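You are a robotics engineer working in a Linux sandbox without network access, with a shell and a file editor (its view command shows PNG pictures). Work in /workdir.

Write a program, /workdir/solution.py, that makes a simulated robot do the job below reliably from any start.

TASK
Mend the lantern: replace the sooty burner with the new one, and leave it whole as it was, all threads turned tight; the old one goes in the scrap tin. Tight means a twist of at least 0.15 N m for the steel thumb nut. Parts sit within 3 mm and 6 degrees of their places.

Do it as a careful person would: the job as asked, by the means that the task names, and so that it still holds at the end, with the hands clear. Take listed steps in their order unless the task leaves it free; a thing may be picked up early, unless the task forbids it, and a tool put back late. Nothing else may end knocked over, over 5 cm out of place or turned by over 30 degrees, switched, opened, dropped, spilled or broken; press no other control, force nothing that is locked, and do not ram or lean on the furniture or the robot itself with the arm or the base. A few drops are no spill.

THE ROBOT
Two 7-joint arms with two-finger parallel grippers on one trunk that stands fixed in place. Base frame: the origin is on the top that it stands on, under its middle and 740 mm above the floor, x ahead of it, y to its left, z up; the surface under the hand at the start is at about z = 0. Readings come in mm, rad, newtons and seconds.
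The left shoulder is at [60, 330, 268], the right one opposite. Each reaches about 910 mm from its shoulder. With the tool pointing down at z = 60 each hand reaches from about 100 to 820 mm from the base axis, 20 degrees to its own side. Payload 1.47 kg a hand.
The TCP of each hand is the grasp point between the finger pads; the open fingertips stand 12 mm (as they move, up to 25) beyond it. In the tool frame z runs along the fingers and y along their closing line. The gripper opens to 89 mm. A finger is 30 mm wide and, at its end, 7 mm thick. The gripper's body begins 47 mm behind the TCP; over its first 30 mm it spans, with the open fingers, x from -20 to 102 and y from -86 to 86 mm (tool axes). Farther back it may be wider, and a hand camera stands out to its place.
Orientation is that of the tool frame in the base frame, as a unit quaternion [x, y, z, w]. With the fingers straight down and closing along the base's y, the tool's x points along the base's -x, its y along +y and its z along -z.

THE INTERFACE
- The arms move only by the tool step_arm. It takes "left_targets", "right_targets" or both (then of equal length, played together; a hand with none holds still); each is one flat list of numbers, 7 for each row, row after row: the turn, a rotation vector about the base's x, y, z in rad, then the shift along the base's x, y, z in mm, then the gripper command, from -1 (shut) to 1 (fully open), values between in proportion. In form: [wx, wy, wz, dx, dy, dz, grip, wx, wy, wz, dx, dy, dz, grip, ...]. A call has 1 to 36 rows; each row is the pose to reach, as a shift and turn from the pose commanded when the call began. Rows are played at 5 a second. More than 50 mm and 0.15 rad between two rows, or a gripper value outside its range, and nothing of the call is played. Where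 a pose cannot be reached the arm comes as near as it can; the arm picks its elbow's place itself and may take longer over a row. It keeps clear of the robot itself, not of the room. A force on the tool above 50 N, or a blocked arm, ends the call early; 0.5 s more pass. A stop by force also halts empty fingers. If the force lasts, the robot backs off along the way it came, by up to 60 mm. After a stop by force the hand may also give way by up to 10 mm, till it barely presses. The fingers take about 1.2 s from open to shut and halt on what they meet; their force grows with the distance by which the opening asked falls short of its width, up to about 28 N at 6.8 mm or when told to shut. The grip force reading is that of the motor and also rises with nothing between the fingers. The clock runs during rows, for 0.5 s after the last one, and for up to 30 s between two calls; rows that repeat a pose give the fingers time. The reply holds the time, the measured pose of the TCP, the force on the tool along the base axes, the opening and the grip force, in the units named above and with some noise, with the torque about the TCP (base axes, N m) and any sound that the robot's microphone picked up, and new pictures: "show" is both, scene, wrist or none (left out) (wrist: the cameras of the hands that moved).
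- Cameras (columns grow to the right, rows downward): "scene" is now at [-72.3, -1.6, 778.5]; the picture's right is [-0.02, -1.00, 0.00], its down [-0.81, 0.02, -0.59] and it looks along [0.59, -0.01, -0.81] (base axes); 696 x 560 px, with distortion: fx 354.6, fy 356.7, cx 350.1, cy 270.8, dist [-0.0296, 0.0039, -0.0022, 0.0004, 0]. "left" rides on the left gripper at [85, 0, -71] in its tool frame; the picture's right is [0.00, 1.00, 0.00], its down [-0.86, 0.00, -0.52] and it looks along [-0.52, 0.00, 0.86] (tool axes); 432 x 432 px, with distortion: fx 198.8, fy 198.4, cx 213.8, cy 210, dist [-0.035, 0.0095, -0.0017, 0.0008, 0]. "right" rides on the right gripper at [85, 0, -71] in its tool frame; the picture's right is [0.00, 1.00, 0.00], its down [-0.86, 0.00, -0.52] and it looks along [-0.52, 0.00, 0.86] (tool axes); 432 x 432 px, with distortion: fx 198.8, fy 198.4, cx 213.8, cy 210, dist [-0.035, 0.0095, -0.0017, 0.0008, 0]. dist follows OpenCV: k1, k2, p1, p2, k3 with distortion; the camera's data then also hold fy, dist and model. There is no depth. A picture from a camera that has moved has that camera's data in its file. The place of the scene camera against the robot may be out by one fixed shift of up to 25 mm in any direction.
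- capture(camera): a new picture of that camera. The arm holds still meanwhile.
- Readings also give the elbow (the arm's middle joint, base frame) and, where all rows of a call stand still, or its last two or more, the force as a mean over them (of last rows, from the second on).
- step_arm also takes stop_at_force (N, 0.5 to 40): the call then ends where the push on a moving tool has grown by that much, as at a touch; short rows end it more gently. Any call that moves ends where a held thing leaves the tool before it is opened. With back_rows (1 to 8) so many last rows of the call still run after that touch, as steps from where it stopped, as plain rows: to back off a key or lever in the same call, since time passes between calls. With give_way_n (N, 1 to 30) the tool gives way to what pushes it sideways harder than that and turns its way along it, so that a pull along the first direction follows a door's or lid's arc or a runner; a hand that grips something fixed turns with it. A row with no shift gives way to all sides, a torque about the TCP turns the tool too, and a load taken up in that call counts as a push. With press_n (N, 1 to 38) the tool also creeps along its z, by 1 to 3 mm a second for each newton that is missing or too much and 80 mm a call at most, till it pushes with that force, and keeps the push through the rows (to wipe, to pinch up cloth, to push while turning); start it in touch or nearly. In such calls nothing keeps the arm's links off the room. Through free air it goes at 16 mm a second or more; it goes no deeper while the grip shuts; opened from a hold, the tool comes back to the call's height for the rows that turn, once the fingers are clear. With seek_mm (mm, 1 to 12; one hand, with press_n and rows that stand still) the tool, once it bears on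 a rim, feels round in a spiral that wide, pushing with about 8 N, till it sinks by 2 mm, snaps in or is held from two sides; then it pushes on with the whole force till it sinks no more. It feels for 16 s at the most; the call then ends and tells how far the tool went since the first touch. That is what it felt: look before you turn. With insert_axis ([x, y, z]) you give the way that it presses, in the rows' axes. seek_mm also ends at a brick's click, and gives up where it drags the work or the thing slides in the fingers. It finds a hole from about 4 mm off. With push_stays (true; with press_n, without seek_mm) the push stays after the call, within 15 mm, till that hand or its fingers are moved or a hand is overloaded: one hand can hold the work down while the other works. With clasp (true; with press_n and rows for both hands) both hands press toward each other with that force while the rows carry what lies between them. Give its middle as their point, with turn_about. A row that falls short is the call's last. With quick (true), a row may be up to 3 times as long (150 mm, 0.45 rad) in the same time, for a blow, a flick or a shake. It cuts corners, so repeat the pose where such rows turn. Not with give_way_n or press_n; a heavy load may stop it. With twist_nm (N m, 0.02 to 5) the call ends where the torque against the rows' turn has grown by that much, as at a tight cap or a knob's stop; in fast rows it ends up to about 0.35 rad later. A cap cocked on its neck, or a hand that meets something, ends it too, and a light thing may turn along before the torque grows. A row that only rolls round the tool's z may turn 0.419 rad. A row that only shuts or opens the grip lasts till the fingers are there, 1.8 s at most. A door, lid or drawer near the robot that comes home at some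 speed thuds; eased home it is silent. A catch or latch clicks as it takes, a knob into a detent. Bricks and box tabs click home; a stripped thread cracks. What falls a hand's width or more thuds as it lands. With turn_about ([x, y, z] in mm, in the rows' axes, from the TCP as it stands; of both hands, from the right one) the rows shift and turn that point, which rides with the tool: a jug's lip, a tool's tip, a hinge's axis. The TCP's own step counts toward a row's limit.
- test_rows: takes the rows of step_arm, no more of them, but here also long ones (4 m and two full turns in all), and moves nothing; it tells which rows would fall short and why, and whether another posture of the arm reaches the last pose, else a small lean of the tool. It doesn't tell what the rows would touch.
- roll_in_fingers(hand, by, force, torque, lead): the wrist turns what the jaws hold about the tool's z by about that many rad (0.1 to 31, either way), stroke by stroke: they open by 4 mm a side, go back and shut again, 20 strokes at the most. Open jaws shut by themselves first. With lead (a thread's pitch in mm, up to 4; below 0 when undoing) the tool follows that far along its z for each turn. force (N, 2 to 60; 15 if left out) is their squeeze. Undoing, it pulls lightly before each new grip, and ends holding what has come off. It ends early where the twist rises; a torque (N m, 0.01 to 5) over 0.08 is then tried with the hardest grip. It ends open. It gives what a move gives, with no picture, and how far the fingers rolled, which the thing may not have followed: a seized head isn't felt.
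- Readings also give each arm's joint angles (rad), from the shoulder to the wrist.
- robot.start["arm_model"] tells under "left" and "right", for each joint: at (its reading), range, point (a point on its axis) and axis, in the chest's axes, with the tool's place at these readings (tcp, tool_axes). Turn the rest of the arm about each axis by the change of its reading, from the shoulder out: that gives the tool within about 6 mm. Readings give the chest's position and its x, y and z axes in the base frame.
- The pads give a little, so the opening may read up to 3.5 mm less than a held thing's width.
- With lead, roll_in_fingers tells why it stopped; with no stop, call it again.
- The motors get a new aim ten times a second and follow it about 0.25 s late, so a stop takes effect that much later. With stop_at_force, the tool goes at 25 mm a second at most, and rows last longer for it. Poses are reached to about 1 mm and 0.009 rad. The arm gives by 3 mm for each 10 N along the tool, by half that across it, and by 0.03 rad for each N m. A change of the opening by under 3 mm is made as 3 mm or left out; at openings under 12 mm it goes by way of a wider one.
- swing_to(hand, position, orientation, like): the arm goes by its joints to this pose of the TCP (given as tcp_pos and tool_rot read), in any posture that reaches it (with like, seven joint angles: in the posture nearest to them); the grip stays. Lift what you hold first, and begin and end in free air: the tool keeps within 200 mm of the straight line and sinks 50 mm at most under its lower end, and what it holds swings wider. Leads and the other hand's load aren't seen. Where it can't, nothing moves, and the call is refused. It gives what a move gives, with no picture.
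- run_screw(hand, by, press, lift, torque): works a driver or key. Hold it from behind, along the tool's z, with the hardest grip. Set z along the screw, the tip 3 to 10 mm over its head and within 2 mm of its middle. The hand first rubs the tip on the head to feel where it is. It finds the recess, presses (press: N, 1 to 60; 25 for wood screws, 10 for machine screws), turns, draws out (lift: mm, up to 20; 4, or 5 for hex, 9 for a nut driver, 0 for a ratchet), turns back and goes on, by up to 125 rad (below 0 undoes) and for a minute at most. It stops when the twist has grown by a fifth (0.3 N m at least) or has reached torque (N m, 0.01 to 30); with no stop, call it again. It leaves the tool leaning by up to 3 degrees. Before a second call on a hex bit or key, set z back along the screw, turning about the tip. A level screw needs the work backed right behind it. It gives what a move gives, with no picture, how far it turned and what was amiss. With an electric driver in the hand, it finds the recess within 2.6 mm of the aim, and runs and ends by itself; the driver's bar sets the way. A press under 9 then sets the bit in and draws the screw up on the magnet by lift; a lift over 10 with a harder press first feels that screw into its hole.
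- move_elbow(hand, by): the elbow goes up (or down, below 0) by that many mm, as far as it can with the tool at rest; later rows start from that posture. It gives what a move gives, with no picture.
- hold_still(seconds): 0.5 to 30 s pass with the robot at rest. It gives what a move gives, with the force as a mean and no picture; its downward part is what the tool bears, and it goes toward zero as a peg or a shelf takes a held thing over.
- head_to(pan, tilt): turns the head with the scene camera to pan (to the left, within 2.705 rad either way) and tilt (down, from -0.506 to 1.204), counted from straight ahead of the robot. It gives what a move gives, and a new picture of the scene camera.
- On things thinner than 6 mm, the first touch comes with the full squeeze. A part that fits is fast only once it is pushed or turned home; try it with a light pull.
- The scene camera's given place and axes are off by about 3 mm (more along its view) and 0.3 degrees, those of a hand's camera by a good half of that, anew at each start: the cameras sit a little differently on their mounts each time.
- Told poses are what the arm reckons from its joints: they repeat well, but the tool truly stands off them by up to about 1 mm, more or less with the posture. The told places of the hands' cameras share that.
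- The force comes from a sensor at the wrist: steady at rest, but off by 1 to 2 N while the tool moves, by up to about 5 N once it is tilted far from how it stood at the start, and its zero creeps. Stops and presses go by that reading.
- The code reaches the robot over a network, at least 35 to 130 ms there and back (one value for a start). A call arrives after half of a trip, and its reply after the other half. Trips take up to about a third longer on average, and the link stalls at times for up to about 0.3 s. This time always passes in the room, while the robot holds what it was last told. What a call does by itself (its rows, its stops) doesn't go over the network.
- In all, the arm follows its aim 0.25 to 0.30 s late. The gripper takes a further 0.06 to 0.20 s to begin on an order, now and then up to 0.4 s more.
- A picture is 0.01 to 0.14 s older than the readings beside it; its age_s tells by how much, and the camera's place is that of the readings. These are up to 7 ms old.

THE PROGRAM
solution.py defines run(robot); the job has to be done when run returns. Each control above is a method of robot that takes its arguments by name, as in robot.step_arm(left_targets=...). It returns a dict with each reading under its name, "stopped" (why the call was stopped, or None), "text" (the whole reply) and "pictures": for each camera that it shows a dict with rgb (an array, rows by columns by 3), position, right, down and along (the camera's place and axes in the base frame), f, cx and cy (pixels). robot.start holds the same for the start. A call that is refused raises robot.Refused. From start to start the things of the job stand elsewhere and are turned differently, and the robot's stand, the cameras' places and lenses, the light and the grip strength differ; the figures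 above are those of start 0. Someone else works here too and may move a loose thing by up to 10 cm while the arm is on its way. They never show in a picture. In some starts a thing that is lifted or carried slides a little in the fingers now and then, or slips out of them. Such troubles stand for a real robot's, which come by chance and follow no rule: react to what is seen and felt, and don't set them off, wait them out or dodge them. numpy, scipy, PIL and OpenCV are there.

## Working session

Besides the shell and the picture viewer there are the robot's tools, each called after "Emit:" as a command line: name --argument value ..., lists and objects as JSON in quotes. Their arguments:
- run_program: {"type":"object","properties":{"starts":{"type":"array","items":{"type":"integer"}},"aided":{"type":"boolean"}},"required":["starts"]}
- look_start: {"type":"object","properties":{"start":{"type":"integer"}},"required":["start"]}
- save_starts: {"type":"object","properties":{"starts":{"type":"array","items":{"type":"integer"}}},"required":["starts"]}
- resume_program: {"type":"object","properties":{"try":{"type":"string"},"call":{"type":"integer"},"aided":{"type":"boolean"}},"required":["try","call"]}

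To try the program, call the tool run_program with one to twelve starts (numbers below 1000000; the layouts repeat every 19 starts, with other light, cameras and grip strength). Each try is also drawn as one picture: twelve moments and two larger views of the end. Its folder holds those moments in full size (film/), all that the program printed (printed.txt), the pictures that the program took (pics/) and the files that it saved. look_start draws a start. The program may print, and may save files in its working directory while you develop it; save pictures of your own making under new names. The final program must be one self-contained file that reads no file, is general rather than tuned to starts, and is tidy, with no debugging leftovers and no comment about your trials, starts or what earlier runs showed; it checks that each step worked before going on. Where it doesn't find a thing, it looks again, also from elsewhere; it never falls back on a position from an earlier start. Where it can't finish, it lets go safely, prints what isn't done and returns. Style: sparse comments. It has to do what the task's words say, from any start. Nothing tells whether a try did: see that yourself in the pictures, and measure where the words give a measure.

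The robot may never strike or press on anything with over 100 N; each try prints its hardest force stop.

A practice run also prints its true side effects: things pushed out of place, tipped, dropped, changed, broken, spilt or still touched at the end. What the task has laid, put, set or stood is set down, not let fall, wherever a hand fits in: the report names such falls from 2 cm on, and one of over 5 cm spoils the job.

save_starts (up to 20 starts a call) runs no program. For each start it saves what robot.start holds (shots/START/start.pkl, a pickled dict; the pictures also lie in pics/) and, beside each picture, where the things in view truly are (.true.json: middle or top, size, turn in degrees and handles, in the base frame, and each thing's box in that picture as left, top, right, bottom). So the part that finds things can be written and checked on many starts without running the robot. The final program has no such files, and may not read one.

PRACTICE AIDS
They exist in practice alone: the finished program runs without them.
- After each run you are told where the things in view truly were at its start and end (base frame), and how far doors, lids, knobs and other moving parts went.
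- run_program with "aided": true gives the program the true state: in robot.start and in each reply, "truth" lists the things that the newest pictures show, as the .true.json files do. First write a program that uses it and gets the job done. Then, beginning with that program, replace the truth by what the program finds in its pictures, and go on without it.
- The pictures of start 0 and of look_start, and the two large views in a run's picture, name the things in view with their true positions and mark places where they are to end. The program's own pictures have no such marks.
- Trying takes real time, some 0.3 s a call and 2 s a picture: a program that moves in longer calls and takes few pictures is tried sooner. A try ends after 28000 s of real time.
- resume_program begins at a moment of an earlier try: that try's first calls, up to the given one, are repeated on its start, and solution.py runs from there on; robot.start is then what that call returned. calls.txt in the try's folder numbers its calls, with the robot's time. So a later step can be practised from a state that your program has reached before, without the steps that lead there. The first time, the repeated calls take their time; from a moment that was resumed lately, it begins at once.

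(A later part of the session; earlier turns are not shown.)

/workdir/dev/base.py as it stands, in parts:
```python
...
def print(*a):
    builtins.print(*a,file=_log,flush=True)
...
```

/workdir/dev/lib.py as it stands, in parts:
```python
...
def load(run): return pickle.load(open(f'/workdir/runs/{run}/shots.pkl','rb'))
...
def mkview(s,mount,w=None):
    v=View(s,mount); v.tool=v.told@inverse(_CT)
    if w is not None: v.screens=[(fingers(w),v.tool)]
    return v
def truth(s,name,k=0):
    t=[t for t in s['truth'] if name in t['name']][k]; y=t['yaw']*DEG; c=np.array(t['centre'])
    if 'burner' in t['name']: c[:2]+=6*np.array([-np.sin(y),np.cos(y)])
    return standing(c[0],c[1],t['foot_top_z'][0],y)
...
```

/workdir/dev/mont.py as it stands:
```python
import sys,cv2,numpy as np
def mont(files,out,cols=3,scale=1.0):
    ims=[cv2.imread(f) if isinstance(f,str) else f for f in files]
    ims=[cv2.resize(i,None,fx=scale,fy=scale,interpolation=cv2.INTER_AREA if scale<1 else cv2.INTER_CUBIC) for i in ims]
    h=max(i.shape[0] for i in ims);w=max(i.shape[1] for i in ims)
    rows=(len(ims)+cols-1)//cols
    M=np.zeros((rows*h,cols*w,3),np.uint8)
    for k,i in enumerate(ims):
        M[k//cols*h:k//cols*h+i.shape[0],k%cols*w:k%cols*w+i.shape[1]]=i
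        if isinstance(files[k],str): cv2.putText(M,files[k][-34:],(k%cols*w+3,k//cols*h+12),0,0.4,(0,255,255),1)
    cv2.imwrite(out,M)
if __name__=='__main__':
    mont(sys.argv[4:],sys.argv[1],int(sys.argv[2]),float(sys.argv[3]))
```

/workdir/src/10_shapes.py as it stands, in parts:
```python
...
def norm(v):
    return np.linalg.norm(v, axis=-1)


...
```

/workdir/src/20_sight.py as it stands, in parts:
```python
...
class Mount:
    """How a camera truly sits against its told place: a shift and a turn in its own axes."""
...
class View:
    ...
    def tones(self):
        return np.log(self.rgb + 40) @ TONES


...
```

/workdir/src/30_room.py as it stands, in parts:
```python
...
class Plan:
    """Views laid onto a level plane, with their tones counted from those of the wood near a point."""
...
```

View /workdir/dev/a.png

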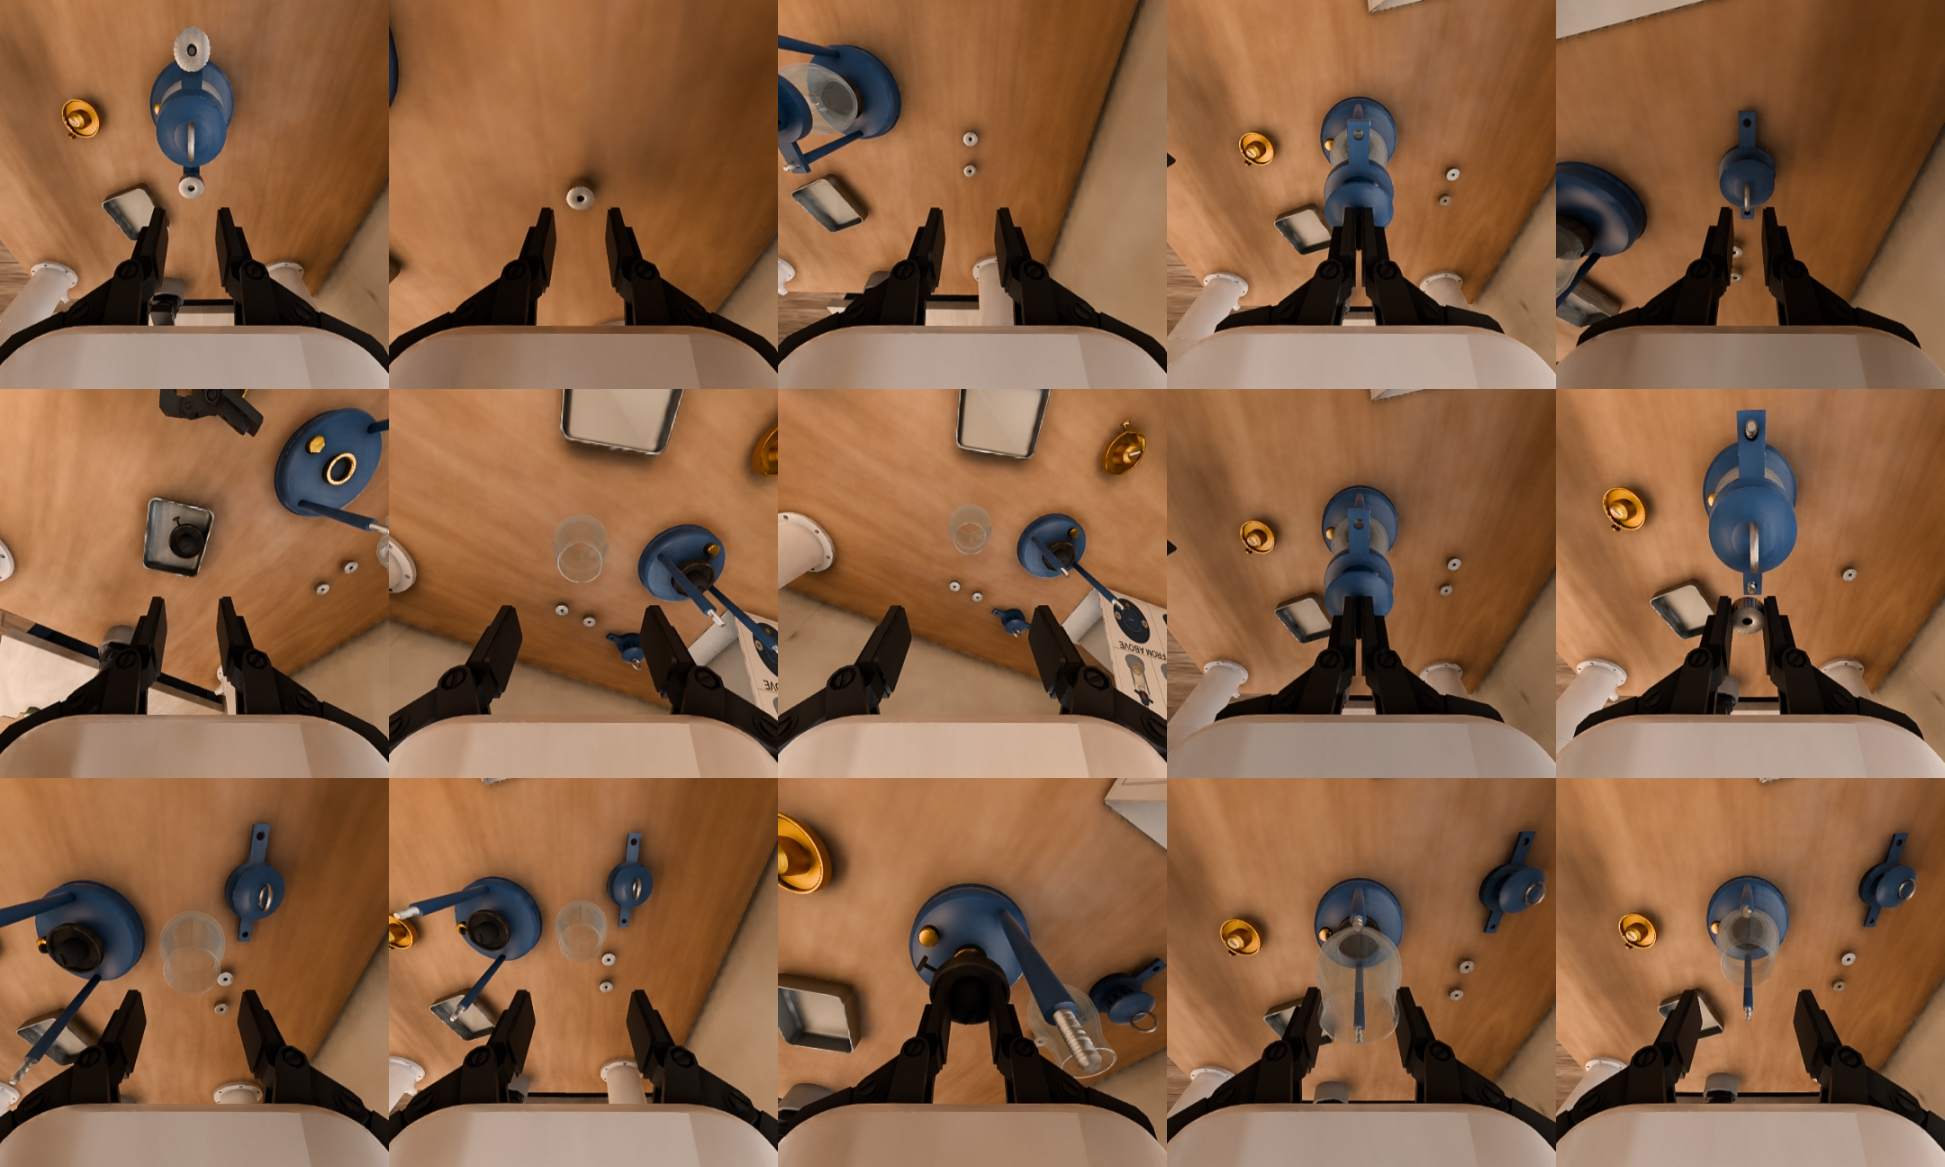

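```bash
cd /workdir && python - <<'E'
import sys; sys.path.insert(0,'dev')
from lib import *
for r,k,names in [('010',34,['nut']),('013',17,['globe','nut']),('013',18,['globe','nut','hood','new']),('020',3,['globe','nut','hood']),('011',29,['sooty']),('013',19,['globe','nut','hood'])]:
    s=load(r+'_start17')[k]; v=mkview(s,Mount(1,1),64 if k!=19 else None)
    for n in names:
        T=truth(s,n); P=Plan([v],{'globe':45,'nut':10}.get(n,20),T[:2,3]); m=(norm(GRID-T[:2,3])<{'nut':9}.get(n,25))&P.seen[0]
        print(r,k,n,np.percentile(P.tones[0][m],[10,50,90],axis=0).T.round(2).tolist())
    m=(norm(GRID-T[:2,3])<200)&P.seen[0]; print('   all',np.percentile(P.tones[0][m][:,1],[5,10,20,30,50,70,90]).round(2))
E
python - <<'E'
import pickle,glob,json
for i in range(19):
    t={}
    for f in glob.glob(f'/workdir/shots/{i}/pics/*.true.json'):
        d=json.load(open(f)); d=d if isinstance(d,list) else d.get('things',d)
        for x in d: t[x['name']]=x.get('yaw')
    print(i,t)
E
```

```text
010 34 nut [[-0.04, 0.41, 0.51], [-0.64, -0.61, -0.57], [-0.09, -0.09, -0.08]]
   all [-0.92 -0.15 -0.06 -0.02  0.06  0.21  0.42]
013 17 globe [[-0.04, 0.06, 0.12], [-0.31, -0.21, -0.15], [-0.05, -0.02, -0.02]]
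013 17 nut [[0.14, 0.34, 0.42], [-0.62, -0.6, -0.54], [-0.08, -0.08, -0.07]]
   all [-1.17 -0.65 -0.2  -0.09  0.08  0.3   0.43]
013 18 globe [[-0.07, 0.03, 0.08], [-0.28, -0.21, -0.06], [-0.05, -0.03, -0.01]]
013 18 nut [[0.2, 0.37, 0.53], [-0.66, -0.64, -0.57], [-0.08, -0.07, -0.07]]
013 18 hood [[-1.6, -0.64, -0.53], [-1.44, -1.26, -1.12], [-0.08, -0.04, 0.05]]
013 18 new [[-1.34, -1.09, -0.16], [0.45, 1.52, 1.79], [0.44, 1.04, 1.3]]
   all [-1.14 -0.8  -0.23 -0.02  0.02  0.05  0.12]
020 3 globe [[0.0, 0.06, 0.12], [-0.39, -0.2, -0.1], [-0.06, -0.04, -0.02]]
020 3 nut [[0.08, 0.46, 0.52], [-0.64, -0.63, -0.6], [-0.09, -0.08, -0.08]]
020 3 hood [[-0.63, -0.49, -0.03], [-1.46, -1.25, -0.64], [-0.14, -0.07, 0.01]]
   all [-1.26 -0.55 -0.12 -0.03  0.05  0.32  0.43]
011 29 sooty [[-1.82, -1.5, -1.19], [-0.51, -0.37, -0.21], [-0.1, -0.06, -0.02]]
   all [-0.56 -0.42 -0.11 -0.05 -0.01  0.04  0.11]
013 19 globe [[-0.05, 0.01, 0.08], [-0.27, -0.21, -0.15], [-0.01, 0.0, 0.02]]
013 19 nut [[-0.47, -0.16, -0.07], [0.05, 0.07, 0.14], [-0.0, 0.01, 0.04]]
013 19 hood [[-1.21, -0.86, -0.46], [-1.03, -0.62, -0.33], [-0.13, -0.1, -0.08]]
   all [-0.87 -0.65 -0.54 -0.29  0.03  0.39  0.51]
0 {'lantern base': -151.0, 'new burner': 110.0, 'lantern globe': -151.0, 'lantern hood': -151.0, 'steel thumb nut': -151.0, 'sooty burner': -151.0, 'lan scrap': -172.0, 'scrap tin': -172.0}
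1 {'lantern base': -134.0, 'new burner': -80.0, 'lantern globe': -134.0, 'lantern hood': -134.0, 'steel thumb nut': -134.0, 'sooty burner': -134.0, 'lan scrap': -148.0, 'lantern leaflet': -138.0}
2 {'lantern base': -131.0, 'new burner': -134.0, 'lantern globe': -131.0, 'lantern hood': -131.0, 'steel thumb nut': -131.0, 'sooty burner': -131.0, 'lan scrap': 149.0, 'scrap tin': 149.0, 'lantern leaflet': 168.0}
3 {'lantern base': -101.0, 'new burner': 144.0, 'lantern globe': -101.0, 'lantern hood': -101.0, 'steel thumb nut': -101.0, 'sooty burner': -101.0, 'lan scrap': -105.0, 'lantern leaflet': -88.0}
4 {'lantern base': -90.0, 'new burner': -7.0, 'lantern globe': -90.0, 'lantern hood': -90.0, 'steel thumb nut': -90.0, 'sooty burner': -90.0, 'lan scrap': -98.0, 'lantern leaflet': -97.0, 'scrap tin': -98.0}
5 {'lantern base': -104.0, 'new burner': 145.0, 'lantern globe': -104.0, 'lantern hood': -104.0, 'steel thumb nut': -104.0, 'sooty burner': -104.0, 'lan scrap': -69.0, 'lantern leaflet': -99.0, 'scrap tin': -69.0}
6 {'lantern base': -124.0, 'new burner': 87.0, 'lantern globe': -124.0, 'lantern hood': -124.0, 'steel thumb nut': -124.0, 'sooty burner': -124.0, 'lan scrap': -67.0, 'lantern leaflet': -89.0, 'scrap tin': -67.0}
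7 {'lantern base': -158.0, 'new burner': 82.0, 'lantern globe': -158.0, 'lantern hood': -158.0, 'steel thumb nut': -158.0, 'sooty burner': -158.0, 'lan scrap': 12.0, 'scrap tin': 12.0}
8 {'lantern base': -111.0, 'new burner': -176.0, 'lantern globe': -111.0, 'lantern hood': -111.0, 'steel thumb nut': -111.0, 'sooty burner': -111.0, 'lan scrap': -146.0}
9 {'lantern base': -43.0, 'new burner': 87.0, 'lantern globe': -43.0, 'lantern hood': -43.0, 'steel thumb nut': -43.0, 'sooty burner': -43.0, 'lan scrap': -147.0, 'scrap tin': -147.0}
10 {'lantern base': -168.0, 'new burner': 82.0, 'lantern globe': -168.0, 'lantern hood': -168.0, 'steel thumb nut': -168.0, 'sooty burner': -168.0, 'lan scrap': -113.0, 'scrap tin': -113.0}
11 {'lantern base': 58.0, 'new burner': -164.0, 'lantern globe': 58.0, 'lantern hood': 58.0, 'steel thumb nut': 58.0, 'sooty burner': 58.0, 'lan scrap': 124.0}
12 {'lantern base': -139.0, 'new burner': -114.0, 'lantern globe': -139.0, 'lantern hood': -139.0, 'steel thumb nut': -139.0, 'sooty burner': -139.0, 'lan scrap': -170.0, 'lantern leaflet': -145.0}
13 {'lantern base': -88.0, 'new burner': -164.0, 'lantern globe': -88.0, 'lantern hood': -88.0, 'steel thumb nut': -88.0, 'sooty burner': -88.0, 'lan scrap': -53.0, 'lantern leaflet': -80.0, 'scrap tin': -53.0}
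14 {'lantern base': -166.0, 'new burner': 64.0, 'lantern globe': -166.0, 'lantern hood': -166.0, 'steel thumb nut': -166.0, 'sooty burner': -166.0, 'lan scrap': -177.0, 'scrap tin': -177.0}
15 {'lantern base': 65.0, 'new burner': -100.0, 'lantern globe': 65.0, 'lantern hood': 65.0, 'steel thumb nut': 65.0, 'sooty burner': 65.0, 'lan scrap': 125.0, 'lantern leaflet': 115.0}
16 {'lantern base': 173.0, 'new burner': -162.0, 'lantern globe': 173.0, 'lantern hood': 173.0, 'steel thumb nut': 173.0, 'sooty burner': 173.0, 'lan scrap': -172.0, 'scrap tin': -172.0}
17 {'lantern base': 179.0, 'new burner': -136.0, 'lantern globe': 179.0, 'lantern hood': 179.0, 'steel thumb nut': 179.0, 'sooty burner': 179.0, 'lan scrap': -158.0, 'scrap tin': -158.0}
18 {'lantern base': -56.0, 'new burner': -150.0, 'lantern globe': -56.0, 'lantern hood': -56.0, 'steel thumb nut': -56.0, 'sooty burner': -56.0, 'lan scrap': -101.0, 'lantern leaflet': -102.0}
```

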